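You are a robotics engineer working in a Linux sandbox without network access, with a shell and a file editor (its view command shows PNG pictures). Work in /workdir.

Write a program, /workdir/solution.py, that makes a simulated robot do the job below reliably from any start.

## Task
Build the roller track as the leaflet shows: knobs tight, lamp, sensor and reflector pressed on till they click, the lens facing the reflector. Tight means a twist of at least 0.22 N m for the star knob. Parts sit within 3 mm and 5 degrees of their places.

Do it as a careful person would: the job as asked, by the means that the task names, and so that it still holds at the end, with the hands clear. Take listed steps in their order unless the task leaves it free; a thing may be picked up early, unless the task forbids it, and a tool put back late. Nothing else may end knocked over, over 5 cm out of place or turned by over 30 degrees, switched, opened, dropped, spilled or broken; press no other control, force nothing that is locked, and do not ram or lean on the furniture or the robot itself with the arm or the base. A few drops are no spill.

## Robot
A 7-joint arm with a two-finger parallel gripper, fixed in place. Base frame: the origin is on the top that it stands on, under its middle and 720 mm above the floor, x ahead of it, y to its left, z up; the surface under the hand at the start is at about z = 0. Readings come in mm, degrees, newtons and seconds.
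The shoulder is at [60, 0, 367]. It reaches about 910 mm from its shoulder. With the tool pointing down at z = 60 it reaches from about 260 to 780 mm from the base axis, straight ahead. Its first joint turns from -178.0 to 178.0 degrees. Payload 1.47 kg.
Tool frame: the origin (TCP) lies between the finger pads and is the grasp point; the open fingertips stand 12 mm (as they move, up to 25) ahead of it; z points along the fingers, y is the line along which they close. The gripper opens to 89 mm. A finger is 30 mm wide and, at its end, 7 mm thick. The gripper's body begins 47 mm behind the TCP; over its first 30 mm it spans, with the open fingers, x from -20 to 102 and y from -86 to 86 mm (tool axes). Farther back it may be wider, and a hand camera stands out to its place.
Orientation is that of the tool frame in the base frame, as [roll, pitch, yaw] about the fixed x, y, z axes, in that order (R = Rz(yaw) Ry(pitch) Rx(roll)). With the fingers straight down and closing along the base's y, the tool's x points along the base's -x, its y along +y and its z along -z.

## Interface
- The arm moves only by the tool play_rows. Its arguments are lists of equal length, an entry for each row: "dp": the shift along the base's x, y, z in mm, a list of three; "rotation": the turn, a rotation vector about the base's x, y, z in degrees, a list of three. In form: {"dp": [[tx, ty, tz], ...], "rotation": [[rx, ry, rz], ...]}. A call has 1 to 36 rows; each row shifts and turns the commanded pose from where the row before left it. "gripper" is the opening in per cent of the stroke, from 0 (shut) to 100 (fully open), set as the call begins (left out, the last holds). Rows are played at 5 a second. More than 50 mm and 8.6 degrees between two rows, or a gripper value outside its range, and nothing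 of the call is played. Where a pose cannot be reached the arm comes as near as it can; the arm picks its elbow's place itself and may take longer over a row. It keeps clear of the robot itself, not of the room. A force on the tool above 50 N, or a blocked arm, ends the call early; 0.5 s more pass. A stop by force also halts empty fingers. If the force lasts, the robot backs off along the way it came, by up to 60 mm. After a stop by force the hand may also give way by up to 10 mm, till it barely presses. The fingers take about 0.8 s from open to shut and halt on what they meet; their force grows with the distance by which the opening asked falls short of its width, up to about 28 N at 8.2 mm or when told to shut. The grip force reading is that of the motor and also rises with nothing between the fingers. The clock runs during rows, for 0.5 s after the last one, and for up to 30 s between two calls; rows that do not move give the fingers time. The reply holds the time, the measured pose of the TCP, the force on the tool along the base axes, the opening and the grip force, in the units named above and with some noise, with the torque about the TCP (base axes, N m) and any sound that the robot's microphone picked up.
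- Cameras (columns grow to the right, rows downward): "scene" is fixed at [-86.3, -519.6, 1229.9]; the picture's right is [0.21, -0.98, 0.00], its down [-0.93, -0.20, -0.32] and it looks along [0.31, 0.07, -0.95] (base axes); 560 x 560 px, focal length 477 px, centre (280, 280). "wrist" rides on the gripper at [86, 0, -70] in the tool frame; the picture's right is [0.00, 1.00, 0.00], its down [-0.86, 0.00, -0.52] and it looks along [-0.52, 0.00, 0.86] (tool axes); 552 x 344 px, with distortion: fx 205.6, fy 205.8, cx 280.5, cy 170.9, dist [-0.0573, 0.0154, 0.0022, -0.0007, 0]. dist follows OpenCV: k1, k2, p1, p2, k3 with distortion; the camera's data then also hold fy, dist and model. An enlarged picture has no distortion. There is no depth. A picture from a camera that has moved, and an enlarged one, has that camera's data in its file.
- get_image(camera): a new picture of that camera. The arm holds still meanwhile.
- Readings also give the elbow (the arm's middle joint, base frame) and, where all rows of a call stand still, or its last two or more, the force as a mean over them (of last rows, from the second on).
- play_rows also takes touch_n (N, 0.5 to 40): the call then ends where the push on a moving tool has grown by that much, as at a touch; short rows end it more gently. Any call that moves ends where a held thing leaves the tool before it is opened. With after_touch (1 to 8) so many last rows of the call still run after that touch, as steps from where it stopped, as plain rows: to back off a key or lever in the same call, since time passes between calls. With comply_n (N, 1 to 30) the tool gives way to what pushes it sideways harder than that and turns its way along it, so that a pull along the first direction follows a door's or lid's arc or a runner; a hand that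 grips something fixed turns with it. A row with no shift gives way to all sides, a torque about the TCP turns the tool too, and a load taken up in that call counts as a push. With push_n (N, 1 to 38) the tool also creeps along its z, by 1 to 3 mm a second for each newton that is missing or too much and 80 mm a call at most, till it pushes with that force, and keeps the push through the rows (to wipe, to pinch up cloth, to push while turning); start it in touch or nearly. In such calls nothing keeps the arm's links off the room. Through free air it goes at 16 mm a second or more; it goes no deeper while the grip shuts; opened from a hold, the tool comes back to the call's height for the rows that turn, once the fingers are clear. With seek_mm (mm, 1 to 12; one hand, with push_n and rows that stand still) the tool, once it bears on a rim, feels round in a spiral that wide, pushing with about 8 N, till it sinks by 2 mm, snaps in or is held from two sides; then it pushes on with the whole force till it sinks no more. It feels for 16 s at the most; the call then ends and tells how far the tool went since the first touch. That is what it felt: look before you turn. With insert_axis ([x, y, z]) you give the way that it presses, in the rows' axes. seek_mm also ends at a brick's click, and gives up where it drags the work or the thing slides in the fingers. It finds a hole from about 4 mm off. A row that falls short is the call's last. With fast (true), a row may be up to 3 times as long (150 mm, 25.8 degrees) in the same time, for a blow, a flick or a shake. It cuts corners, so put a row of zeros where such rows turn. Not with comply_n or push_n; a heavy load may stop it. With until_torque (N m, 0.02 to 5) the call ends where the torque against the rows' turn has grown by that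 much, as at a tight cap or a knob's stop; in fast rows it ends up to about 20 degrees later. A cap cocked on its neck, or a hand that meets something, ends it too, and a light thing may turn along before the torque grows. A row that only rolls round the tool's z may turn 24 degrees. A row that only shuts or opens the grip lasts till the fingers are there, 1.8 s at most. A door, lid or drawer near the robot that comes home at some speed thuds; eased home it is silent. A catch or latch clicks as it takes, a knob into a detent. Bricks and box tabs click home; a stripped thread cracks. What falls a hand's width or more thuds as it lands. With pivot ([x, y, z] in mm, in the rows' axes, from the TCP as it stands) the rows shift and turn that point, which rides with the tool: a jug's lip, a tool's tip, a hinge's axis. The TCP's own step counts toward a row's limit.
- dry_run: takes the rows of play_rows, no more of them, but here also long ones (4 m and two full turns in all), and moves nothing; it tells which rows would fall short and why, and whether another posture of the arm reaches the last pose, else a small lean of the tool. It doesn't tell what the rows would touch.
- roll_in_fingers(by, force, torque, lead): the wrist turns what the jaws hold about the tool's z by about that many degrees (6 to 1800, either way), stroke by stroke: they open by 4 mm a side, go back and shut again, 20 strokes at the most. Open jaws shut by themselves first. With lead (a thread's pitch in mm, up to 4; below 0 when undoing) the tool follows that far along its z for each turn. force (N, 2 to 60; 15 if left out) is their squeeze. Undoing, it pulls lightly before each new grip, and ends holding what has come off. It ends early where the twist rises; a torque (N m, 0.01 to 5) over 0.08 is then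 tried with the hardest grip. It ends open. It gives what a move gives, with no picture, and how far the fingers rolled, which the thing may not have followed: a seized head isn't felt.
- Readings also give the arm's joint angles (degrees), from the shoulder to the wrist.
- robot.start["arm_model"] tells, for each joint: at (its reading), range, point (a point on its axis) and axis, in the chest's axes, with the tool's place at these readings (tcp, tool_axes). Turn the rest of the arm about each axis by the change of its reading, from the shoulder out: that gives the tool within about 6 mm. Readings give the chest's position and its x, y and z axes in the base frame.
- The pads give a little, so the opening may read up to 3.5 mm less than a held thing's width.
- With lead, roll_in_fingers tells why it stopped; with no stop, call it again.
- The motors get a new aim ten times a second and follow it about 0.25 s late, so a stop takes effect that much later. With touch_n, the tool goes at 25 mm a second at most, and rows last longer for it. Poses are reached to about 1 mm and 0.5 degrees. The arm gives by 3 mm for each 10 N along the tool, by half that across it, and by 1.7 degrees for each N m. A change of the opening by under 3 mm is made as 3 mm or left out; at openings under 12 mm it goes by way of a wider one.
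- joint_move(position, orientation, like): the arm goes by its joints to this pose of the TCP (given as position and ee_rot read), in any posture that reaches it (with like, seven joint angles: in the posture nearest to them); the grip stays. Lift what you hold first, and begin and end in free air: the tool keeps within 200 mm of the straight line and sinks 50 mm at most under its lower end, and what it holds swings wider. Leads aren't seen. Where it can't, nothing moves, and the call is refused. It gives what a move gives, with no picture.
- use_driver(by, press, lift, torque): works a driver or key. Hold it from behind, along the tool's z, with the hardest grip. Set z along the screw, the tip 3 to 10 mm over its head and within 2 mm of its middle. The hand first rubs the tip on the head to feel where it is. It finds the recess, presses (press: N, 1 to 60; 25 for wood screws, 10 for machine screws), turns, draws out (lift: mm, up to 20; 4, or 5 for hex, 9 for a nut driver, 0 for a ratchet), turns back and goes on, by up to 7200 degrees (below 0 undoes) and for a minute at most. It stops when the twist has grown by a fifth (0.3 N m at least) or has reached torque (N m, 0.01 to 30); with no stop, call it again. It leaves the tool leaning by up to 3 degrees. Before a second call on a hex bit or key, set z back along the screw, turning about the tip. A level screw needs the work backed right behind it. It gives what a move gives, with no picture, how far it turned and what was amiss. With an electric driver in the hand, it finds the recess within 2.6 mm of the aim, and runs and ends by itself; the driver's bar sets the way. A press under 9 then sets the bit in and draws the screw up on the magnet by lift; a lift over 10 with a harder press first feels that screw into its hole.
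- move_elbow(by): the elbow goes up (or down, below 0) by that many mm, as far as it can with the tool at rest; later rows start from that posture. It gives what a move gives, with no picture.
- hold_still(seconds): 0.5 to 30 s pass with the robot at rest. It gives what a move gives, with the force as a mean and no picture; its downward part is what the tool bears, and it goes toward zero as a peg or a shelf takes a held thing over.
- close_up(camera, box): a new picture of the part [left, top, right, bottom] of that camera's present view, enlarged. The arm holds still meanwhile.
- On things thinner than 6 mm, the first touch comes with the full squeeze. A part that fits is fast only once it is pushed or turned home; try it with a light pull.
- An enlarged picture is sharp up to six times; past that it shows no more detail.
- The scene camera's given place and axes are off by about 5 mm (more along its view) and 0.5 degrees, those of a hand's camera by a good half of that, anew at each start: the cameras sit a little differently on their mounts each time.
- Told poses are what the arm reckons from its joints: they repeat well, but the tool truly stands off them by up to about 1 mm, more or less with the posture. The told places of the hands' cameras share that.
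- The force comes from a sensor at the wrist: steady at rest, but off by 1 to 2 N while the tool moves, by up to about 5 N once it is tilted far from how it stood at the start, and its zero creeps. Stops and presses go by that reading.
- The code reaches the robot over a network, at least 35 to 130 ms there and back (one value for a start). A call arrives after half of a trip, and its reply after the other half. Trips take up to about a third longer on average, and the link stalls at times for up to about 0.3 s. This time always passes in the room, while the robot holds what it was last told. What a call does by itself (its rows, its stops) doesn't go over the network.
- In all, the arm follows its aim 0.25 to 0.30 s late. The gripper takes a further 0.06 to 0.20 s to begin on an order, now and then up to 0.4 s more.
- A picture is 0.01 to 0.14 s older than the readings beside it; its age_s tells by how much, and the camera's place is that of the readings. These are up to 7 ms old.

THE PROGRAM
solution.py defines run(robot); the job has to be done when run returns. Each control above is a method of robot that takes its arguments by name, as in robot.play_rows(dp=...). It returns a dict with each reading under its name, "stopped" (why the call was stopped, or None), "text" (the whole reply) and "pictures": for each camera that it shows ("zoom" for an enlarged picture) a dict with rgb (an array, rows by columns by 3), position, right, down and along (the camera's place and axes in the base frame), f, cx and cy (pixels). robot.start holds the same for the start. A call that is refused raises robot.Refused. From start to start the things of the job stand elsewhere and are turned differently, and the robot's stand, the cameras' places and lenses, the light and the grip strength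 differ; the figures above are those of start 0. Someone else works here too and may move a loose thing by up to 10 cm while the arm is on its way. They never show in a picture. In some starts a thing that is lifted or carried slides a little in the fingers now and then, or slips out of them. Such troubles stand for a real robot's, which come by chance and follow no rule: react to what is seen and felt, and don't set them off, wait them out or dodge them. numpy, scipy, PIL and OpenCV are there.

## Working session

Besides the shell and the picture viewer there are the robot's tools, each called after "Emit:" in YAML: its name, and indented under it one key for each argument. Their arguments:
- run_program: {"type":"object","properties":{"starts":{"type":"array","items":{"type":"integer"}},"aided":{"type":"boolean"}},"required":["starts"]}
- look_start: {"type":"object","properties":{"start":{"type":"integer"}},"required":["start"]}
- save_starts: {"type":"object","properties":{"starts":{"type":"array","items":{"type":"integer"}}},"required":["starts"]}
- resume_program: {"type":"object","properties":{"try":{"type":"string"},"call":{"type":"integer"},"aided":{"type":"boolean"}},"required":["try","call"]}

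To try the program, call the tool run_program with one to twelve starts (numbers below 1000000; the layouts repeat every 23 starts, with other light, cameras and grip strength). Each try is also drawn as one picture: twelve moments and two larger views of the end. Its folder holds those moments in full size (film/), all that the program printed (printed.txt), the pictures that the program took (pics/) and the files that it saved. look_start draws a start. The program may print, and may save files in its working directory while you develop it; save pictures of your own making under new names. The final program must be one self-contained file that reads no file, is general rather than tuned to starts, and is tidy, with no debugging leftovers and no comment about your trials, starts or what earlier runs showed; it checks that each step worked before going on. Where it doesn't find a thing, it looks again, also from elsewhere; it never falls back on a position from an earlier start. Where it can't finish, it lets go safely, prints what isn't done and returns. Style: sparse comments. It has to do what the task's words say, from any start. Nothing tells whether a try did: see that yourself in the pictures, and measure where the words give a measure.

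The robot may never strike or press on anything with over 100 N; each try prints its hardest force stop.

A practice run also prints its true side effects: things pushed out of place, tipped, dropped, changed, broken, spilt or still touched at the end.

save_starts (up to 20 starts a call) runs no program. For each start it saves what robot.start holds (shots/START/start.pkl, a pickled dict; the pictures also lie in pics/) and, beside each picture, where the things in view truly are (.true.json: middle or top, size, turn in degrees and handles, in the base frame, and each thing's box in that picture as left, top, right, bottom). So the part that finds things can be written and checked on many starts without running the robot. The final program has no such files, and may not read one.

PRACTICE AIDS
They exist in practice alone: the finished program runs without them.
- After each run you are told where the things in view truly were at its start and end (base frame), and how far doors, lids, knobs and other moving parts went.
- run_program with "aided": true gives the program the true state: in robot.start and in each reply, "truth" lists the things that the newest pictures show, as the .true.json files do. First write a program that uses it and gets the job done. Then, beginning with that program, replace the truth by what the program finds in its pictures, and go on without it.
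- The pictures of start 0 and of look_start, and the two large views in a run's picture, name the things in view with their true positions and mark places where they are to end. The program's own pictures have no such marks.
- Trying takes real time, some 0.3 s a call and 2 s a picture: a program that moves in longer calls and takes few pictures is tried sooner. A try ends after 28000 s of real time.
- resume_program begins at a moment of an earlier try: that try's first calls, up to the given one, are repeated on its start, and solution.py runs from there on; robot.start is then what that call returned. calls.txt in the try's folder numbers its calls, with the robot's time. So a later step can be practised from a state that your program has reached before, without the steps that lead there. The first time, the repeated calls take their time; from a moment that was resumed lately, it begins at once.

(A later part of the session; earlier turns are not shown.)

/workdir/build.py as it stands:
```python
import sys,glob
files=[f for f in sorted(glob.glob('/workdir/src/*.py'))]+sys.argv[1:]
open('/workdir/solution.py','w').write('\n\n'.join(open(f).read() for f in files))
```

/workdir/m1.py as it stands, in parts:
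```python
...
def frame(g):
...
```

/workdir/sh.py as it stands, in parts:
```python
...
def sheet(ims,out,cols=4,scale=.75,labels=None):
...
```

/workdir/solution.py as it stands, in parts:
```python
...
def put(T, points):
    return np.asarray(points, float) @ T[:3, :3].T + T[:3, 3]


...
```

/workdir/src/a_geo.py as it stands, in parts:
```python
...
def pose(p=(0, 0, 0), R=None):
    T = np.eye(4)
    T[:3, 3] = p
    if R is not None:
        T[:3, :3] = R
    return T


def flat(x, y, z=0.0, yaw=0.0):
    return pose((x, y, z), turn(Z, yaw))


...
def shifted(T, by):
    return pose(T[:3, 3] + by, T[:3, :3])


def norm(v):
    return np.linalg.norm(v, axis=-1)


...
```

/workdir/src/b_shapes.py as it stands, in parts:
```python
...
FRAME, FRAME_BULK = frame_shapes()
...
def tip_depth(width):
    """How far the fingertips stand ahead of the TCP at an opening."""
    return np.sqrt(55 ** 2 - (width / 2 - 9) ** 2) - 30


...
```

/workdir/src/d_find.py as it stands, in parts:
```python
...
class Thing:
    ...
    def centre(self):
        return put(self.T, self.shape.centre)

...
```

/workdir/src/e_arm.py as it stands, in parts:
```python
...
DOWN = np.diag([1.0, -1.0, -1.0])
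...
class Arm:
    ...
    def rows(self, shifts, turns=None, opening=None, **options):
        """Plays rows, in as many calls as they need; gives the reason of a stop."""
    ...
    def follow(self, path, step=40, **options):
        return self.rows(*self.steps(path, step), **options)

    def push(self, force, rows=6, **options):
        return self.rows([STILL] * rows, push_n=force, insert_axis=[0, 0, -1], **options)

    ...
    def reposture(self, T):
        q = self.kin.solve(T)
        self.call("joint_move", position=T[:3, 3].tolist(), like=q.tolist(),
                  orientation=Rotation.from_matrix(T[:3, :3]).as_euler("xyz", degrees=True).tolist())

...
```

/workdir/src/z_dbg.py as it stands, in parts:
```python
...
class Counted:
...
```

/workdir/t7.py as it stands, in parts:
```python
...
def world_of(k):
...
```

```bash
cd /workdir && cat src/g_job.py src/z_dbg.py
```

```text
# ---------------------------------------------------------------- the job

class Step:
    """A part's place on the frame, the height over it at which the part begins to go on, and at which it then rests."""

    def __init__(self, kind, place, lead_in, rest=0):
        self.kind, self.place, self.lead_in, self.rest = kind, place, lead_in, rest
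        self.thing = None


def leaflet_steps():
    return ([Step("steel roller", flat(u, 0, TOP - 8, 90), 23) for u in SLOTS[:5]]
            + [Step("brake roller", flat(SLOTS[5], 0, TOP - 8, 90), 23)]
            + [Step("guide rail", flat(0, 80, TOP), 16), Step("guide rail", flat(0, -80, TOP, 180), 16)]
            + [Step("star knob", flat(u, v, TOP + 3), 13, THREAD) for u, v in STUDS]
            + [Step("end stop", flat(PIN_U, 0, TOP, 90), 26),
               Step("reflector", flat(PEG_U, SIDE_V, TOP, 180), 15, 1),
               Step("light sensor", flat(PEG_U, -SIDE_V, TOP), 15, 1),
               Step("signal lamp", flat(SOCKET_U, SIDE_V, TOP), 12, 1)])


THREAD = 6.2  # mm, at one turn each
TIGHT = 0.22  # N m
CLICKING = ("reflector", "light sensor", "signal lamp")
NUDGES = [(0, 0), (0, 0), (1.5, 0), (-1.5, 0), (0, 1.5), (0, -1.5)]


class Trouble(Exception):
    """A step didn't go as it should."""


class Job:
    def __init__(self, robot):
        self.arm = Arm(robot)
        self.kin = self.arm.kin
        self.steps = leaflet_steps()
        self.world = None
        self.held = self.grasp = self.in_hand = None
        self.focus = self.arm.T[:3, 3]

    # ------------------------------------------------------------ looking

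    def wide_views(self):
        width, height = self.arm.camera.size
        self.arm.wait()
        return [self.arm.picture((left, 0, left + 0.58 * width, 0.58 * height)) for left in (0, 0.42 * width)]

    def sweep(self, centre):
        """Wide pictures from high stops round the shoulder, with the camera first to one side and then to the other."""
        arm, views = self.arm, []
        bearing = np.clip(heading(centre - self.kin.shoulder), -90, 25)
        stops = [(bearing + b, 450, 380, 0, 0, 90) for b in (75, 45, 15, -15, -42)]
        stops += [(bearing + b, 450, 380, 0, 0, -90) for b in (-45, -15, 15, 45, 75)]
        if self.world:
            self.travel(self.kin.from_polar(*stops[0]), STROKE)
        else:
            arm.follow([shifted(arm.T, Z * (400 - arm.T[2, 3]))], opening=STROKE)
            arm.reposture(self.kin.from_polar(*stops[0]))
        for stop in stops:
            line = np.linspace(self.kin.polar(arm.T, arm.joints[6]), stop, 12)
            arm.follow([self.kin.from_polar(*x) for x in line[1:]])
            views += self.wide_views()
        return views

    def survey(self):
        arm = self.arm
        scene = View(arm.robot.start["pictures"]["scene"])
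        blue = np.argwhere(scene.rgb[..., 2] > 1.5 * scene.rgb[..., 0] + 10)[:, ::-1]
        guesses = [np.median(scene.on_level(blue, TOP), 0)] if len(blue) > 50 else []
        for centre in guesses + [self.kin.from_polar(b, 400, 0, 0, 0, 0)[:3, 3] for b in (-30, -90, 25)]:
            views = self.sweep(centre)
            arm.table[:] = table_colour(views, centre)
            frame = find_frame(views, centre)
            if frame is not None:
                break
        else:
            raise Trouble("the frame isn't in sight")
        ground = Ground(views, frame)
        self.world = World(self.kin, frame, ground, find_fixtures(ground, frame))
        self.update(views, put(frame, (40, 0, 0)), 640)
        self.gauge(nearest_views(views, FRAME, frame, []))

    def gauge(self, views):
        """Close views of the frame from all sides settle its pose and the hand camera's."""
        arm, world = self.arm, self.world
        goals = [world.frame @ flat(u, 0, 150, yaw) @ pose(R=DOWN) for u, yaw in ((100, 90), (100, 0), (-40, 270), (-40, 180))]
        for goal in sorted((T for T in goals if world.posture(T) is not None), key=lambda T: world.posture(T)[6]):
            self.travel(goal, STROKE)
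            arm.wait()
            views.append(arm.picture(np.tile(arm.camera.size, 2) * [0.19, 0, 0.81, 0.62]))
        world.frame = calibrate(views, world.frame, 4, blockers=[(t.shape, t.T) for t in world.things])[0]
        log("  frame", world.frame[:2, 3], heading(world.frame[:3, 0]))

    def update(self, views, centre, half):
        """Brings the loose things up to date with new pictures of a region."""
        world = self.world
        for thing in world.loose():
            others = world.bodies(thing)
            if sum(shown(view, thing.shape, thing.T, others) > 0.7 for view in views) > 1:
                seen = match(views, thing.kind, [thing.T], others, 5)
                log(f"  check {thing.kind} {seen.centre.round()} score {seen.score:.2f}")
                thing.T = seen.T
                if seen.score < 0.3:
                    world.things.remove(thing)
        chart = Chart(views, centre, half, 3, world.masks())
        for kind, spec in KINDS.items():
            missing = spec.count - sum(t.kind == kind for t in world.things)
            if missing:
                world.things += find_parts(chart, world.ground, kind, missing, world.bodies())
        world.ground.explain(world.bodies())
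        log("  known", [(t.kind.split()[-1], *t.centre.round().astype(int).tolist(), round(heading(t.T[:3, 0])), round(float(t.score), 2)) for t in world.loose()])

    def look_round(self, place):
        offset = (place - self.kin.shoulder)[:2]
        views = []
        for spin in np.array([80, -80]) * (1 if self.arm.joints[6] > 0 else -1):
            self.travel(self.kin.from_polar(heading(offset), np.clip(norm(offset), 340, 580), 310, 0, 0, spin), STROKE)
            views += self.wide_views()
        self.update(views, place, 300)

    def find(self, kind):
        """The loose part of a kind that is best taken next."""
        world = self.world
        if not world.loose(kind):
            centre = put(world.frame, (40, 0, 0))
            self.update(self.sweep(centre), centre, 640)
        if not world.loose(kind):
            raise Trouble(f"the {kind} isn't in sight")
        return min(world.loose(kind), key=lambda t: (len(t.failed), not world.in_frame(t), norm(t.centre - self.arm.T[:3, 3])))

    def close_view(self, thing):
        self.arm.wait()
        return self.arm.look(put(thing.T, swept(thing.shape.vertices, X, [-12, 12])))

    def sight(self, thing):
        """Updates a loose thing's pose from close by."""
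        view = self.close_view(thing)
        yaws = (0, 30) if thing.kind == "star knob" else (0,) if thing.kind not in CLICKING[:2] else (0, 25, -25, 90, 180, 270)
        seen = match([view], thing.kind, [thing.T @ flat(0, 0, 0, yaw) for yaw in yaws], self.world.bodies(thing), 7)
        log(f"  sight {thing.kind} {seen.centre.round(1)} moved {untwist(inv(thing.T) @ seen.T).round(1)} score {seen.score:.2f}")
        show(view, [(thing.shape, seen.T)])
        if seen.score < 0.38:
            raise Trouble(f"the {thing.kind} isn't where it was")
        thing.T = seen.T

    def inspect(self):
        """Updates the held part's pose in the hand; it may have slid between the pads."""
        arm, thing = self.arm, self.held
        arm.wait()
        self.check_grip()
        T = arm.T @ self.in_hand
        view = arm.look(put(T, swept(thing.shape.vertices, Z, [-8, 8])))
        about = pose(put(T, self.grasp.hold.centre), arm.T[:3, :3])
        tilt = 2 if thing.shape.radius > 40 else 0
        fits = []
        for spread, reach, doubt in (([2, 0.8, 1.5, 0, tilt, 0.4], 3, 0), ([4, 0.8, 4, 0, 6, 0.4], 6, 0.07), ([6, 0.8, 8, 0, 12, 0.4], 12, 0.12)):
            found, quality, _ = fit([view], thing.shape, T, spread, reach, about=about)
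            fits.append((quality * np.sqrt(agreement([view], thing.shape, found)) - doubt, found))
            log(f"  in hand {thing.kind} change {untwist(inv(about) @ found @ inv(T) @ about)[[0, 1, 2, 4]].round(1)} score {fits[-1][0] + doubt:.2f}")
        found = max(fits, key=lambda row: row[0])[1]
        show(view, [(thing.shape, found)])
        slide = untwist(inv(about) @ found @ inv(T) @ about) * [1, 0, 1, 0, 1, 0]
        thing.T = about @ twist(slide) @ inv(about) @ T
        self.in_hand = inv(arm.T) @ thing.T

    def confirm(self, step):
        """Looks whether a part that was let go sits in its place."""
        thing = step.thing
        view, others = self.close_view(thing), self.world.bodies(thing)
        T, quality, _ = fit([view], thing.shape, thing.T, [2, 2, 0, 0, 0, 30 if thing.kind == "star knob" else 2], 3, others)
        tones = agreement([view], thing.shape, T, others)
        log(f"  confirm {thing.kind} off {untwist(inv(thing.T) @ T).round(1)} quality {quality:.2f} tones {tones:.2f}")
        show(view, [(thing.shape, T)])

    # ------------------------------------------------------------ moving

    def check_grip(self):
        if self.held and self.arm.width < 0.4 * self.grasp.hold.width:
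            self.focus = self.arm.T[:3, 3]
            raise Trouble(f"the {self.held.kind} slipped out")

    def move(self, path, step, **options):
        """A move through free air."""
        stop = self.arm.follow(path, step, **options)
        self.check_grip()
        if stop:
            raise Trouble(stop)

    def travel(self, goal, opening=None):
        arm = self.arm
        load = hand_points(round(max(arm.width, opening or 0)), False)
        if self.held:
            load = np.vstack([load, put(self.in_hand, part_points(self.held.kind))])
        path = self.world.route(arm.T, arm.joints[6], goal, load, self.world.bodies(self.held))
        if path is None:
            raise Trouble("there is no clear way")
        self.move(path, 32 if self.held else 42, opening=opening)
        if abs(arm.joints[2]) > 25:
            arm.call("move_elbow", by=200)
        if row_count(arm.T, goal, 20) > 0.3:
            raise Trouble("the arm fell short")

    def pick(self, thing, target=None):
        """Takes a thing up; tells whether it can be fitted at the target in that grip."""
        arm, self.focus = self.arm, thing.centre
        for looks in range(5):
            grasp = self.world.grasp(thing, target, near=arm.T)
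            if grasp is None:
                raise Trouble(f"there is no way to grip the {thing.kind}")
            log(f"  grasp {thing.kind} cost {grasp.cost:.1f} hold {grasp.hold.centre} open {grasp.opening} direct {grasp.direct} z {grasp.T[:3, 2].round(2)}")
            if looks and row_count(arm.T, grasp.above, 12) < 1.6:
                break
            self.travel(grasp.above, grasp.opening)
            self.sight(thing)
        thing.failed.append(grasp.T)
        self.move([grasp.above], 15, opening=grasp.opening)
        arm.follow([between(grasp.above, grasp.T, 0.4)], 12, touch_n=6) or arm.follow([grasp.T], 12, touch_n=6)
        if norm(arm.T[:3, 3] - grasp.T[:3, 3]) > 3:
            raise Trouble("the fingers met something")
        arm.grip(0)
        if not 0.6 * grasp.hold.width < arm.width < grasp.hold.width + 12:
            arm.grip(grasp.opening)
            raise Trouble(f"the fingers missed the {thing.kind}")
        self.held, self.grasp, self.in_hand = thing, grasp, grasp.in_hand
        self.move([shifted(arm.T, BACK_OFF * grasp.lift)], 14)
        thing.failed.clear()
        self.inspect()
        return grasp.direct

    def release(self, spare=12):
        arm = self.arm
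        self.held.T, self.held = arm.T @ self.in_hand, None
        arm.grip(self.grasp.hold.width + spare)
        arm.follow([shifted(arm.T, -60 * arm.T[:3, 2])], 18)

    def park(self):
        """Sets the held part down on the bare table."""
        arm, thing = self.arm, self.held
        for _ in range(3):
            T = self.world.parking(thing, self.in_hand, self.grasp.hold.width)
            if T is None:
                break
            self.travel(shifted(T, 50 * Z))
            arm.follow([shifted(T, -8 * Z)], 10, touch_n=4)
            self.check_grip()
            if arm.T[2, 3] - T[2, 3] < 12:
                self.release(20)
                thing.T = flat(*thing.T[:2, 3], 15 * ("roller" in thing.kind), heading(thing.T[:3, 0]))
                return
            self.world.ground.unknown |= self.world.ground.chart.covered([(thing.bulk, T @ self.in_hand)], [10], 40)
            self.world.ground.explain([])
            self.move([shifted(T, 90 * Z)], 14)
        raise Trouble(f"there is no room to set the {thing.kind} down")

    def back_off(self):
        """Frees the hand after a trouble."""
        arm = self.arm
        if self.held and arm.width < 0.4 * self.grasp.hold.width:
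            self.world.things.remove(self.held)
            self.held = None
        if arm.T[2, 3] < 140:
            arm.follow([shifted(arm.T, 50 * (Z if self.held else -arm.T[:3, 2]))], 12)
        if self.held:
            self.inspect()
            self.park()

    # ------------------------------------------------------------ fitting

    def lower(self, step):
        """Sets the held part onto its place, feeling for the way in."""
        arm, world, thing = self.arm, self.world, self.held
        target = world.frame @ step.place
        self.focus = target[:3, 3]
        cost, T = world.seating(thing, self.in_hand, self.grasp.hold.width, target, arm.joints[6])
        if cost == np.inf:
            raise Trouble(f"the {thing.kind} can't be fitted in this grip")
        self.travel(shifted(T, (step.lead_in + 22) * Z))
        for nudge in NUDGES:
            self.inspect()
            T = min(world.variants(thing.kind, self.in_hand, target @ flat(*nudge)), key=lambda V: row_count(V, arm.T, 1e3))
            if world.posture(T) is None:
                break
            for above in (12, 4):
                self.move([shifted(T, (step.lead_in + above) * Z)], 10)
            arm.follow([shifted(T, -5 * Z)], 3, touch_n=4)
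            log("  touch", (arm.T @ self.in_hand)[:3, 3] - target[:3, 3])
            if arm.T[2, 3] - T[2, 3] > step.rest + 2.5:
                arm.push(6, comply_n=1.5) if thing.shape.radius > 40 else arm.push(9, seek_mm=4)
                log("  felt", (arm.T @ self.in_hand)[:3, 3] - target[:3, 3])
            self.check_grip()
            if arm.T[2, 3] - T[2, 3] < step.rest + 3:
                return
            self.move([shifted(arm.T, (T[2, 3] + step.lead_in + 22 - arm.T[2, 3]) * Z)], 10)
        raise Trouble(f"the {thing.kind} won't go on")

    def is_fast(self):
        """Tries the held part with a light pull."""
        arm = self.arm
        arm.rows([Z] * 4)
        stop = arm.rows([Z] * 5, touch_n=3)
        arm.wait()
        log("  pull", arm.force, stop)
        return arm.force[2] < -2.2

    def press(self):
        arm = self.arm
        for force in (12, 19, 25, 31, 37):
            if any("snap" in sound or "click" in sound for sound in arm.sounds):
                return
            arm.push(force, 8)
        if not arm.sounds and not self.is_fast():
            raise Trouble(f"the {self.held.kind} doesn't click on")

    def twist_home(self, axis, width):
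        """Turns a seated knob on in small steps, till it is well tight or the pads begin to ride over its lobes; gives the twist."""
        arm, twists, peak = self.arm, [0, 0], 0
        for count in range(14):
            arm.swivel(axis, 3, 3)
            twists.append(arm.twist)
            level = np.median(twists[-3:])
            peak = max(peak, level)
            if level > 1.4 * TIGHT or arm.width > width + 0.8 or (count > 4 and level < 0.07):
                break
        log("  twists", twists[2:], arm.width)
        return peak

    def tighten(self, step):
        """Screws the held knob down, stroke by stroke."""
        arm = self.arm
        target = self.world.frame @ step.place
        axis, width = target[:3, 3], arm.width
        start, span = self.world.stroke(self.held, self.grasp.in_hand, shifted(target, 1.5 * Z))
        if not span:
            raise Trouble("there is no room to turn the knob")
        arm.swivel(axis, span, 8, push_n=5, comply_n=2, insert_axis=[0, 0, -1])
        seated, twists = False, []
        for _ in range(int(360 * (THREAD + 2) / span) + 5):
            used = (heading(start[:3, 0]) - heading(arm.T[:3, 0]) + 45) % 360 - 45
            if used > span - 42 or twists:
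                arm.grip(width + 14)
                arm.swivel(axis, -60 * round(used / 60), 22, fast=True)
                used -= 60 * round(used / 60)
                arm.follow([flat(*axis[:2], 0, -used) @ flat(*-axis[:2]) @ start], 10)
                arm.grip(0)
                if not width - 3 < arm.width < width + 6:
                    raise Trouble("the knob came off")
            if seated:
                twists.append(self.twist_home(axis, width))
                if twists[-1] > 1.15 * TIGHT or sum(t >= TIGHT for t in twists) > 1:
                    return
                seated = twists[-1] > 0.1
            else:
                if SHORT: return  #dbg
                seated = arm.swivel(axis, span - used, 8, span / 360, until_torque=0.12) or arm.twist > 0.1
                log(f"  turned from {used:.0f} twist {arm.twist} width {arm.width} {seated}")
        raise Trouble("the knob doesn't get tight")

    def install(self, step):
        world = self.world
        thing, target = self.find(step.kind), world.frame @ step.place
        for _ in range(3):
            if self.pick(thing, target):
                break
            self.park()
        else:
            raise Trouble(f"there is no grip for fitting the {step.kind}")
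        self.arm.sounds.clear()
        self.lower(step)
        if step.kind == "star knob":
            self.tighten(step)
        elif step.kind in CLICKING:
            self.press()
        self.release()
        step.thing, thing.fitted, thing.T = thing, True, target
        self.confirm(step)

    def clear_frame(self):
        """Takes out what lies in the frame, before the rollers close it; one steel roller can go straight in."""
        inside = sorted(filter(self.world.in_frame, self.world.loose()), key=lambda t: t.kind == "steel roller")
        for thing in inside:
            if thing is not inside[-1] or thing.kind != "steel roller":
                self.pick(thing)
                self.park()

    def attempt(self, step):
        for tries in range(7):
            try:
                if tries:
                    self.back_off()
                    self.look_round(self.focus)
                if "roller" in step.kind:
                    self.clear_frame()
                return self.install(step)
            except Trouble as trouble:
                log("TROUBLE", trouble)
                reason = trouble
        raise reason

    def build(self):
        if not self.world:  #dbg
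            self.survey()
        for step in self.steps:
            if step.thing: continue  #dbg
            checkpoint(self, self.steps.index(step))
            self.attempt(step)
        checkpoint(self, len(self.steps))

    def finish(self):
        """Lets go of whatever is held and lifts the hand clear."""
        arm = self.arm
        if self.held:
            arm.follow([shifted(arm.T, -arm.T[2, 3] * Z)], 10, touch_n=4)
            self.release()
        arm.follow([shifted(arm.T, Z * max(220 - arm.T[2, 3], 0))], 25)


def run(robot):
    job = Job(robot)
    try:
        job.build()
    except (Trouble, robot.Refused) as trouble:
        left = [step.kind for step in job.steps if not step.thing]
        print(f"Stopped, because {trouble}. Not fitted: {', '.join(left)}.")
    job.finish()
import pickle, time
SHOTS = []
JOB = []
SHORT = False
LOG = None
def log(*a):
    global LOG
    if LOG is None: LOG = open('log.txt', 'w')
    print(*a, file=LOG, flush=True)
def record(picture, arm):
    p = dict(picture); p['tool'] = arm.T; p['width'] = round(arm.width); p['mount'] = arm.mount.copy(); p['table'] = arm.table.copy(); p['t'] = arm.state['t']; p['truth'] = getattr(arm.robot, 'truth', None); p['held'] = JOB and JOB[0].held and (JOB[0].held.kind, JOB[0].in_hand)
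    log(f'    # picture {len(SHOTS)}')
    SHOTS.append(p)
def trace(arm, name, a):
    r = arm.state
    o = {k: (round(v, 1) if isinstance(v, float) else v) for k, v in a.items() if k not in ('dp', 'rotation', 'like', 'position', 'orientation')}
    d = np.round(np.sum(a['dp'], 0), 1).tolist() if 'dp' in a else ''
    extra = {k: v for k, v in r.items() if k not in ('stopped', 'text', 't', 'position', 'ee_rot', 'contact_force', 'torque', 'grip_width', 'gripper_force', 'joint angles', 'elbow', "joints allow a turn about the tool's z of", 'chest position', 'chest axes', 'truth', 'pictures', 'mean force', 'stops so far')}
    log(f"    . {r['t']} {name[:5]} {d} {o} p{r['position']} r{r['ee_rot']} F{r.get('mean force', r['contact_force'])} T{r['torque']} w{r['grip_width']}/{r['gripper_force']} q{np.round(r['joint angles']).astype(int).tolist()} {r['stopped'] or ''} {extra or ''}".replace(', ', ' '))
def dump():
    pickle.dump([p | dict(rgb=cv2.imencode('.webp', p['rgb'], [cv2.IMWRITE_WEBP_QUALITY, 101])[1]) for p in SHOTS], open('shots.pkl', 'wb'))
SHOWN = []
def show(v, items, blockers=()):
    im = v.rgb.copy()
    for shape, T in items:
        eye = put(inv(T), v.eye); P, _, _, _, _, con = shape.outline(eye, 6 * norm(eye - shape.centre) / v.f); P = put(T, P)
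        ok = ~v.hidden(P, blockers) & v.shows(P)
        for (a, b), c in zip(v.project(P[ok]), con[ok]):
            cv2.circle(im, (int(a * 16), int(b * 16)), 14, (0, 255, 0) if c else (255, 0, 255), -1, cv2.LINE_AA, 4)
    cv2.imwrite(f'fit{len(SHOTS) - 1:03d}.jpg', im[..., ::-1])
class Counted:
    truth = None
    def __init__(self, robot, n=0): self.r, self.n, self.start, self.Refused = robot, n, robot.start, robot.Refused
    def __getattr__(self, name):
        def f(**a):
            self.n += 1
            if self.n > 1300: raise RuntimeError('too many calls')
            r = getattr(self.r, name)(**a); self.truth = r.get('truth')
            return r
        return f
def checkpoint(job, k):
    w = job.world; views, clear = w.ground.chart.views, w.ground.chart.clear; w.ground.chart.views = w.ground.chart.clear = []
    d = dict(k=k, calls=job.arm.robot.n, frame=w.frame, ground=w.ground.__dict__ | dict(chart=w.ground.chart.__dict__), fixtures=[(b is LEAFLET_BULK, T) for b, T in w.fixtures[1:]],
             things=[(t.kind, t.T, t.fitted) for t in w.things], mount=job.arm.mount, table=job.arm.table, start=job.arm.robot.start,
             steps=[w.things.index(s.thing) if s.thing else None for s in job.steps])
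    pickle.dump(d, open(f'state{k:02d}.pkl', 'wb')); log(f'STEP {k} {job.steps[k].kind if k < 16 else "end"} calls {job.arm.robot.n} t {job.arm.state["t"]}')
    w.ground.chart.views, w.ground.chart.clear = views, clear
def restore(robot, path):
    d = pickle.load(open(path, 'rb')); r = Counted(robot, d['calls']); r.start = d['start']; job = Job(r)
    job.arm.mount[:] = d['mount']; job.arm.table[:] = d['table']; job.arm.wait()
    job.world = world_from(d, job.kin)
    for s, k in zip(job.steps, d['steps']): s.thing = None if k is None else job.world.things[k]
    return job
def world_from(d, kin=None):
    g = Ground.__new__(Ground); g.__dict__ = dict(d['ground']); g.chart = Chart.__new__(Chart); g.chart.__dict__ = d['ground']['chart']
    w = World(kin or Kinematics(d['start']), d['frame'], g, [(LEAFLET_BULK if l else TRAY_BULK, T) for l, T in d['fixtures']])
    for kind, T, fitted in d['things']:
        w.things.append(Thing(kind, T)); w.things[-1].fitted = fitted
    return w
RESUME = None
def run(robot):
    import traceback
    job = restore(robot, RESUME) if RESUME else Job(Counted(robot))
    JOB.append(job)
    try:
        job.build()
    except Exception as e:
        log(traceback.format_exc()); print('FAILED', repr(e)[:200], sum(bool(s.thing) for s in job.steps))
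    try: job.finish()
    except Exception: log(traceback.format_exc())
    dump()
```

View /workdir/start0/pics/000_scene.png

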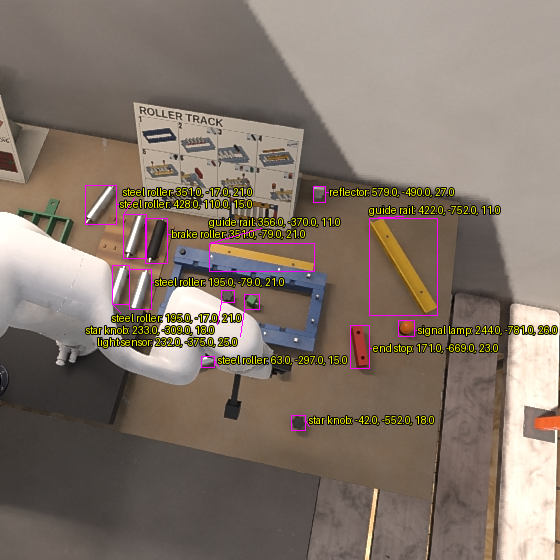

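```bash
cd /workdir && cat t7.py dev.py truth.py t23.py ls.py fs.py | head -220; ls runs; ls runs/* | head -30
```

```text
from t3 import *
import io,contextlib,os
def world_of(k):
    f=f'tmp/w{k}.pkl'
    st=pickle.load(open(f'shots/{k}/start.pkl','rb')); kin=Kinematics(st)
    if not os.path.exists(f):
        with contextlib.redirect_stdout(io.StringIO()): V,F,fx,things=survey(k)
        G=Ground(V,F); w=World(kin,F,G,fx); w.things=things; G.explain(w.bodies()); G.chart.views=[];G.chart.clear=[]
        pickle.dump((F,G,[(b is LEAFLET_BULK,T) for b,T in fx]),open(f,'wb'))
    F,G,fx=pickle.load(open(f,'rb'))
    w=World(kin,F,G,[(LEAFLET_BULK if l else TRAY_BULK,T) for l,T in fx])
    w.things=[Thing(t[0],true_pose(*t[:4],t[4]+(90 if t[0]=='end stop' else 180 if t[0]=='reflector' else 0))) for t in TRUTH[k]]
    return w
PL={'steel roller':flat(-26,0,45,90),'brake roller':flat(130,0,45,90),'guide rail':flat(0,80,51),'star knob':flat(90,86,54),'end stop':flat(200,0,51,90),'reflector':flat(168,86,51,180),'light sensor':flat(168,-86,51),'signal lamp':flat(-170,86,51)}
if __name__=='__main__':
  for k in eval(sys.argv[1]):
    w=world_of(k); out=[]; tt=0
    for t in w.things:
        t0=time.time(); g=w.grasp(t,w.frame@PL[t.kind]); dt=time.time()-t0; tt+=dt
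        if g is None: out.append(f'NONE {t.kind} {t.centre[:2].round()} {dt:.0f}s'); continue
        if g.cost>9.6:
            s=f'{t.kind.split()[-1]} r{norm(t.centre[:2]-[60,0]):.0f} c{g.cost:.1f} x{g.hold.centre[0]:.0f} w{g.hold.width}/{g.opening} tilt{np.degrees(np.arcsin(g.T[2,0])):.0f} lean{np.degrees(np.arcsin(g.T[2,1])):.0f} {dt:.1f}s'
            if not g.direct:
                t0=time.time(); P=w.parking(t,g.in_hand,g.hold.width); s+=f' park {None if P is None else P[:2,3].round()} {time.time()-t0:.1f}s'
            out.append(s)
    print(k,f'{tt:.0f}s\n   '+'\n   '.join(out),flush=True)
import glob,pickle,numpy as np,cv2
from sh import sheet
np.set_printoptions(precision=2,suppress=True,linewidth=170)
def source(): return '\n\n'.join(open(f).read() for f in sorted(glob.glob('/workdir/src/*.py')))
def load(r): return [p if p['rgb'].ndim==3 else p|dict(rgb=cv2.imdecode(p['rgb'],1)) for p in pickle.load(open((glob.glob(f'/workdir/runs/{r}/shots.pkl')+glob.glob(f'/workdir/runs/{r}*/shots.pkl'))[0],'rb'))]
for f in sorted(glob.glob('/workdir/src/*.py')): exec(compile(open(f).read(),f,'exec'))
def draw(v,items,k=1,blockers=()):
    im=cv2.resize(v.rgb,None,fx=k,fy=k,interpolation=cv2.INTER_CUBIC).copy()
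    for shape,T in items:
        eye=put(inv(T),v.eye); P,_,_,_,_,con=shape.outline(eye,5*norm(eye-shape.centre)/v.f/k); P=put(T,P)
        ok=~v.hidden(P,blockers)&(put(inv(v.T),P)[:,2]>20); uv=(v.project(P[ok])+.5)*k-.5
        for (a,b),c in zip(uv,con[ok]):
            if 0<=a<im.shape[1] and 0<=b<im.shape[0]: cv2.circle(im,(int(a*16),int(b*16)),12,(0,255,0) if c else (255,0,255),-1,cv2.LINE_AA,4)
    return im
from truth import TRUTH, frame_of
def views_of(r):
    out=[]
    for p in load(r):
        v=View(p,p.get('mount'),p['tool'],p['width']); v.table=p.get('table',np.zeros(3)); out.append(v)
    return out
def true_pose(n,x,y,z,yaw):
    if 'roller' in n: return flat(x,y,z,yaw+90)
    if n=='light sensor': return flat(x,y,0,yaw)@pose((0,-2.5,0))
    return flat(x,y,0,yaw)
def crop(v,items,centre,half=90,size=300,blockers=()):
    s=v.f/norm(v.eye-centre); k=size/(2*half*s); c=(v.project(centre)+.5)*k-.5
    im=draw(v,items,k,blockers); return cv2.getRectSubPix(im,(size,size),(float(c[0]),float(c[1])))
import numpy as np
K=['steel roller']*5+['brake roller']+['guide rail']*2+['end stop']+['star knob']*4+['light sensor','reflector','signal lamp']
RAW={
0:"63 -297 15 29;195 -17 21 -90;195 -79 21 -90;428 110 15 74;351 -17 21 -90;351 -79 21 -90;356 -370 11 -90;422 -752 11 -142;171 -669 23 -72;233 -309 18 -79;-42 -552 18 148;66 -405 18 -145;76 -483 18 144;232 -375 25 -17;579 -490 27 94;244 -781 26 -93",
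1:"245 95 21 -90;245 33 21 -90;245 -29 21 -90;552 85 15 -59;386 31 21 171;297 -320 15 15;422 -253 11 -94;466 -578 11 -18;398 -744 23 178;428 -454 18 48;260 -648 18 -145;236 -717 18 39;81 -757 18 -48;160 -450 25 -138;257 -446 27 55;151 -600 26 85",
2:"272 -78 15 -87;245 33 21 -90;102 -248 15 179;472 168 15 70;401 33 21 -90;401 -29 21 -90;429 -247 11 -101;430 -579 11 93;278 -276 23 174;267 -786 18 -71;268 -391 18 137;320 -554 18 -137;76 -571 18 -134;566 -528 25 0;163 -557 27 2;204 -640 26 17",
3:"245 195 21 -90;245 133 21 -90;245 71 21 -90;562 176 15 97;401 133 21 -90;401 71 21 -90;434 -146 11 86;452 -465 11 -90;364 -418 23 -91;360 -535 18 27;306 -330 18 165;98 -275 18 -34;130 -444 18 -159;227 -522 25 68;134 -675 27 -22;550 -613 26 -151",
4:"245 95 21 -90;58 -196 15 -55;324 -83 15 90;420 142 20 4;401 33 21 -90;287 -222 15 -25;428 -272 11 -96;431 -637 11 -169;86 -664 23 82;106 -332 18 27;93 -475 18 107;312 -453 18 -113;314 -354 18 -129;231 -725 25 -108;232 -588 27 -170;360 -766 26 22",
5:"245 95 21 -90;245 33 21 -90;89 -263 15 131;401 95 21 -90;401 33 21 -90;401 -29 21 -90;420 -223 11 -84;500 -607 11 -97;68 -621 23 -170;424 -479 18 -6;240 -549 18 -53;134 -541 18 170;355 -726 18 155;63 -358 25 84;127 -597 27 -47;152 -482 26 -64",
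6:"177 170 21 -45;221 126 21 -45;414 -28 15 10;365 412 15 -79;331 236 21 -45;375 192 21 -45;550 75 11 -42;863 -80 11 116;381 -305 23 92;358 -172 18 -160;514 -387 18 129;623 -448 18 -120;658 -340 18 -38;734 -149 25 -149;567 -158 27 53;736 -384 26 -143",
7:"245 95 21 -90;245 33 21 -90;245 -29 21 -90;401 95 21 -90;401 33 21 -90;401 -29 21 -90;440 -229 11 -84;449 -622 11 -88;283 -388 23 52;90 -289 18 6;139 -720 18 147;215 -607 18 34;129 -445 18 37;121 -774 25 66;134 -579 27 -62;594 -513 26 135",
8:"245 95 21 -90;570 132 15 -42;245 -29 21 -90;401 95 21 -90;401 33 21 -90;401 -29 21 -90;439 -311 11 86;507 -633 11 -114;283 -637 23 29;190 -773 18 175;116 -472 18 -134;109 -573 18 106;264 -356 18 -5;196 -603 25 168;324 -421 27 -7;356 -562 26 12",
9:"245 95 21 -90;133 -216 15 20;230 -63 21 -50;431 171 15 72;401 33 21 -90;418 -76 15 -90;447 -271 11 -94;534 -645 11 139;271 -656 23 -155;294 -760 18 113;105 -452 18 145;274 -414 18 -32;63 -697 18 129;177 -610 25 -29;164 -560 27 173;359 -749 26 132",
10:"216 -188 15 -147;185 91 21 -45;229 47 21 -45;305 358 15 72;295 201 21 -45;339 157 21 -45;487 49 11 -51;797 -197 11 -40;552 -565 23 92;587 -489 18 146;336 -224 18 -98;704 -497 18 -113;707 -254 18 160;707 -355 25 173;486 -356 27 178;449 -126 26 0",
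11:"245 95 21 -90;245 33 21 -90;278 -273 15 -157;401 95 21 -90;401 33 21 -90;343 -76 18 103;427 -260 11 -91;451 -688 11 150;74 -348 23 165;151 -610 18 74;134 -520 18 164;268 -664 18 -163;78 -474 18 -179;144 -357 25 -179;97 -747 27 -167;183 -721 26 125"}
TRUTH={k:[(n,*map(float,s.split())) for n,s in zip(K,v.split(';'))] for k,v in RAW.items()}
def frame_of(k):
    k%=23
    if k==0: return (234,-339,-90)
    if k==3: return (284,-189,-90)
    if k in(6,10):
        t=np.array(TRUTH[k][4][1:3]); d=np.array([284-401,-289-33]); c=np.sqrt(.5)
        return (t[0]+c*(d[0]-d[1]),t[1]+c*(d[0]+d[1]),-45)
    return (284,-289,-90)
from dev import *
import dev,time
dev.log=print
def go(run,state,idx,kind,c,half,skip=None):
    V=views_of(run); w=world_from(pickle.load(open(f'runs/{run}/state{state:02d}.pkl','rb')))
    out=[t for t in w.loose(kind) if skip is None or norm(t.centre[:2]-skip)<30]
    t0=time.time(); ch=Chart([V[i] for i in idx],c,half,4,w.masks())
    f=search(ch,kind,w.bodies(*out),3,w.ground.holds(ch.xy)); print(f'{time.time()-t0:.1f}s')
    return [crop(V[i],[(f[0].shape,f[0].T)],f[0].centre,f[0].shape.radius+20,220) for i in idx if V[i].shows(f[0].centre[None])[0]][:3]
ims=[]
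ims+=go('015_start2',14,[102,103,104,105],'light sensor',(450,-535),300)
ims+=go('015_start2',14,[106,107,108,109,110],'light sensor',(570,-555),80)
ims+=go('014_start7',11,[84,85,86,87],'star knob',(400,-300),300)
ims+=go('015_start1',3,[46,47,48,49],'steel roller',(246,94),300,np.array([245,95]))
ims+=go('015_start2',1,[35,36,37,38],'steel roller',(196,-467),300,np.array([272,-78]))
sheet(ims,'tmp/a.png',6,1.0)
import sys,glob,re
f=glob.glob(f'runs/{sys.argv[1]}/log.txt')[0]; a=sys.argv[2] if len(sys.argv)>2 else ''; b=sys.argv[3] if len(sys.argv)>3 else None
on=not a; hand=[]; pic=0; last=None
for l in open(f):
    l=l.rstrip()
    if a and not on and re.search(a,l): on=True
    elif on and b and re.search(b,l): break
    if l.startswith('    # '): pic=l.split()[-1]; continue
    if not on: continue
    if l.startswith('    . '):
        m=re.search(r'q\[[^\]]*\](.*)',l); t=m.group(1).strip()
        t=re.sub(r"\{'stops so far[^}]*\}",'',t)
        if t and 'move_' not in l and 'as much as was asked' not in t and 'torque grew' not in t: print('   !',l.split()[1],t[:150])
        continue
    if l.startswith('  in hand'):
        m=re.search(r'change \[(.*)\] score (.*)',l); hand.append((float(m.group(2))-(0,.07,.12)[len(hand)],len(hand),m.group(1).split(),m.group(2)))
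        if len(hand)==3: h=max(hand); print(f'  hand#{pic} H{h[1]} {" ".join(h[2])} {h[3]}'); hand=[]
        continue
    if re.match(r'\s+(cand|check|calibrate|leaflet|tray|turned from)|  File|    [a-z~^]',l): continue
    if l.startswith('  known'): print(' known',len(re.findall(r"\('",l))); continue
    l=re.sub(r'(\d\.\d)\d{3,}',r'\1',l); l=re.sub(r'\s+',' ',l).replace('[ ','[')
    if l.startswith(' grasp'):
        k=l.split(' cost')[0]
        if last==k: continue
        last=k
    elif not l.startswith(' sight'): last=None
    print(re.sub(r'^ (sight|confirm)',rf' \1#{pic}',l)[:(420 if 'known' in l else 170)])
import sys,glob,cv2
from sh import sheet
d=glob.glob(f'runs/{sys.argv[1]}')[0]; idx=list(eval(sys.argv[2])); ims=[];lab=[]
import os
for i in idx:
    f=f'{d}/fit{i:03d}.jpg'
    if os.path.exists(f):
        im=cv2.imread(f)[...,::-1]; s=min(552/im.shape[1],400/im.shape[0]); ims.append(cv2.resize(im,None,fx=s,fy=s,interpolation=cv2.INTER_AREA)); lab.append(i)
sheet(ims,'tmp/a.png',int(sys.argv[3]),float(sys.argv[4]),lab)
002_start0
003_start7
004_start7
005_start7
006_start7
007_start0
007_start1
007_start10
007_start11
007_start2
007_start3
007_start4
007_start5
007_start6
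007_start7
007_start8
007_start9
008_start7
009_start7
010_start10
010_start7
010_start8
010_start9
011_start3
012_start7
013_start7
014_start7
015_start0
015_start1
015_start2
runs/002_start0:
calls.txt
film
film.png
pics
printed.txt
solution.py

runs/003_start7:
calls.txt
film
film.png
pics
printed.txt
shots.pkl
solution.py

runs/004_start7:
calls.txt
film
film.png
pics
printed.txt
shots.pkl
solution.py

runs/005_start7:
calls.txt
film
film.png
```

```bash
cd /workdir && export OMP_NUM_THREADS=1 && (python3 t7.py 'range(0,6)' > tmp/o1.txt 2>&1 & python3 t7.py 'range(6,12)' > tmp/o2.txt 2>&1; wait); cat tmp/o1.txt tmp/o2.txt
```

```text
0 14s
   roller r136 c10.0 x0 w30/52 tilt-18 lean0 1.8s park [ -47. -346.] 0.4s
   roller r156 c10.5 x0 w30/52 tilt-18 lean0 3.5s park [ -47. -346.] 0.4s
   rail r474 c17.4 x0 w4/13 tilt0 lean-36 3.7s
1 7s
   
2 11s
   roller r226 c18.6 x72 w8/17 tilt0 lean0 3.3s park [   3. -413.] 0.7s
3 4s
   stop r517 c11.9 x42 w24/46 tilt0 lean0 0.9s park [  33. -423.] 0.4s
4 18s
   roller r277 c18.3 x-72 w8/17 tilt0 lean-24 4.5s park [  13. -300.] 0.3s
5 3s
   
6 5s
   rail r807 c12.4 x0 w4/18 tilt0 lean-36 0.1s
7 5s
   
8 4s
   
9 9s
   rail r800 c9.7 x0 w4/36 tilt24 lean0 0.1s park [  23. -361.] 0.3s
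10 5s
   
11 7s
   roller r293 c15.8 x-47 w30/39 tilt0 lean8 4.3s park [585. 244.] 0.3s
```

```bash
cd /workdir && cat > top.py <<'E'
from t7 import *
COL={'steel roller':(170,170,170),'brake roller':(40,40,40),'guide rail':(230,200,0),'star knob':(0,0,0),'end stop':(220,0,0),'reflector':(255,150,200),'light sensor':(0,170,0),'signal lamp':(255,130,0)}
def topview(w,centre,half,size=500,extra=()):
    im=np.full((size,size,3),235,'u1'); s=size/(2*half)
    def px(P): return (np.c_[(centre[1]-P[:,1])*s,(centre[0]-P[:,0])*s]+size/2).astype(np.int32)
    ch=w.ground.chart
    for m,c in((w.ground.top==0,(200,200,200)),(w.ground.clutter>0,(255,200,255))):
        for p in px(ch.xy[m]): cv2.circle(im,tuple(map(int,p)),int(3*s)+1,c,-1)
    def d(b,T,c,fill):
        for so in b.solids:
            h=cv2.convexHull(px(put(T,so.vertices)))
            cv2.fillConvexPoly(im,h,c) if fill else cv2.polylines(im,[h],True,c,1)
            if fill: cv2.polylines(im,[h],True,(90,90,90),1)
    for b,T in w.fixtures: d(b,T,(120,80,40),0)
    for t in w.things: d(t.bulk,t.T,COL[t.kind],1)
    d(FRAME_BULK,w.frame,(0,60,255),0)
    for b,T,c in extra: d(b,T,c,0)
    return im
if __name__=='__main__':
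    ims=[]
    for k in eval(sys.argv[1]):
        w=world_of(k); ims.append(topview(w,w.frame[:3,3]+[40,-20,0],470,500))
    sheet(ims,'tmp/a.png',3,1.0,list(eval(sys.argv[1])))
E
OMP_NUM_THREADS=1 python3 top.py '[0,2,3,4,9,11]'
```

```text
(no output)
```

View /workdir/tmp/a.png

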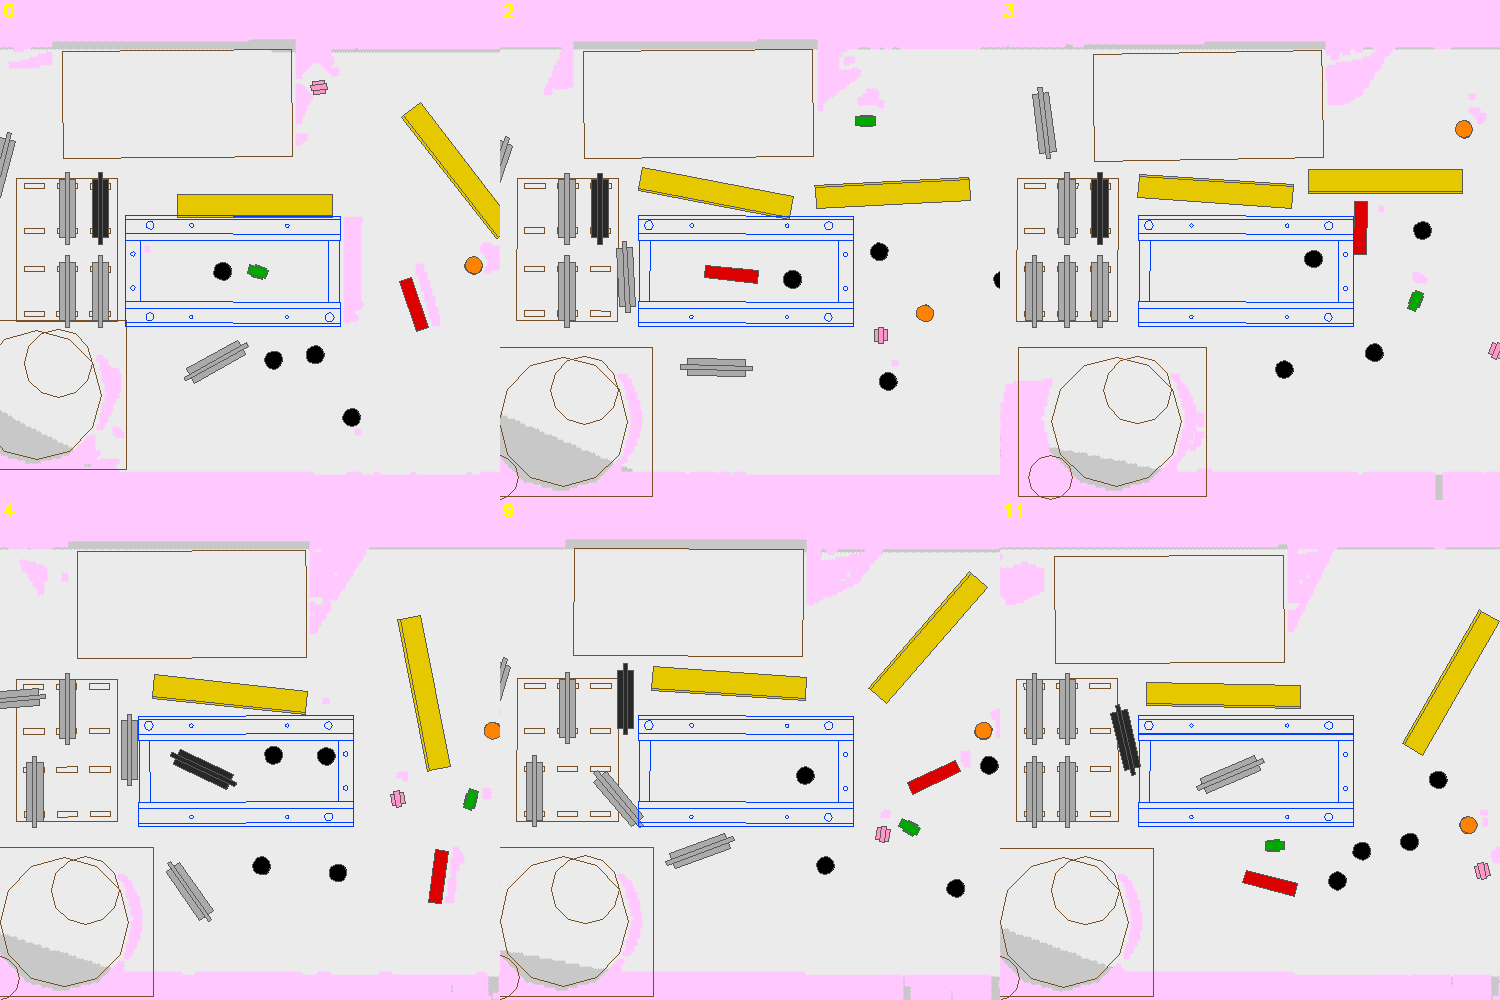

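```bash
cd /workdir && cat > exp6.py <<'E'
def run(robot):
    arm = Arm(Counted(robot))
    def where(kind, near):
        r = arm.robot.get_image(camera='scene')
        ts = [t for t in r['truth'] if kind in t['name']]
        print(kind, [ (t.get('middle'), t.get('turn')) for t in ts if norm(np.array(t['middle'][:2]) - near) < 130])
    first = robot.start['truth']
    layout0 = any('rail' in t['name'] and abs(t['middle'][0] - 356) < 3 for t in first)
    if layout0: kind, p, yaw, shift = 'rail', np.array([368, -370, 3.]), 180, np.array([35, 0, 0.])
    else: kind, p, yaw, shift = 'roller', np.array([345, -83, 30.]), 90, np.array([60, 0, 0.])
    arm.follow([shifted(arm.T, Z * (400 - arm.T[2, 3]))], opening=0)
    T = flat(*p[:2], p[2] + tip_depth(0), yaw) @ pose(R=DOWN)
    arm.reposture(shifted(T, 250 * Z))
    arm.follow([shifted(T, 20 * Z)], 25, touch_n=8)
    where(kind, p[:2])
    for force, share in ((3, 0.5), (8, 0.5)):
        arm.follow([shifted(arm.T, -28 * Z)], 4, touch_n=3); print('touch', arm.T[:3, 3], T[2, 3], arm.force)
        arm.push(force, 4); print('push', arm.T[:3, 3], arm.force)
        arm.rows([shift * share / 8] * 8, push_n=force, insert_axis=[0, 0, -1]); print('drag', arm.T[:3, 3], arm.force)
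        arm.follow([shifted(arm.T, 20 * Z)], 8)
        where(kind, p[:2])
    arm.follow([shifted(arm.T, 150 * Z)], 20)
E
python3 build.py exp6.py && python3 - <<'E'
import json,glob
f=glob.glob('/workdir/shots/0/**/*.true.json',recursive=True)[0]; print(open(f).read()[:500])
E
```

```text
{"time_s": 0.0, "things": [{"name": "steel roller", "centre": [63.0, -297.0, 15.0], "size": [30.0, 134.0, 30.0], "yaw": 29.0, "tilt": 0, "foot_top_z": [0.0, 30.0], "box": [319, 103, 393, 147]}, {"name": "steel roller", "centre": [195.0, -17.0, 21.0], "size": [30.0, 134.0, 30.0], "yaw": -90.0, "tilt": 0, "foot_top_z": [6.0, 36.0], "box": [453, 189, 482, 213]}, {"name": "steel roller", "centre": [195.0, -79.0, 21.0], "size": [30.0, 134.0, 30.0], "yaw": -90.0, "tilt": 0, "foot_top_z": [6.0, 36.0], 
```

```bash
cd /workdir && python3 - <<'E'
s=open('exp6.py').read()
s=s.replace("t.get('middle'), t.get('turn')","t.get('centre'), t.get('yaw'), t.get('tilt')").replace("t['middle']","t['centre']")
s=s.replace("first = robot.start['truth']","first = robot.get_image(camera='scene')['truth']")
s=s.replace("layout0 = any('rail' in t['name'] and abs(t['centre'][0] - 356) < 3 for t in first)","layout0 = any('rail' in t['name'] and abs(t['centre'][1] + 752) < 3 for t in first)")
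s=s.replace("ts = [t for t in r['truth'] if kind in t['name']]","ts = [t for t in r['truth'] + arm.robot.close_up(camera='wrist', box=[100, 0, 450, 340])['truth'] if kind in t['name']]")
open('exp6.py','w').write(s)
E
python3 build.py exp6.py
```

```text
(no output)
```

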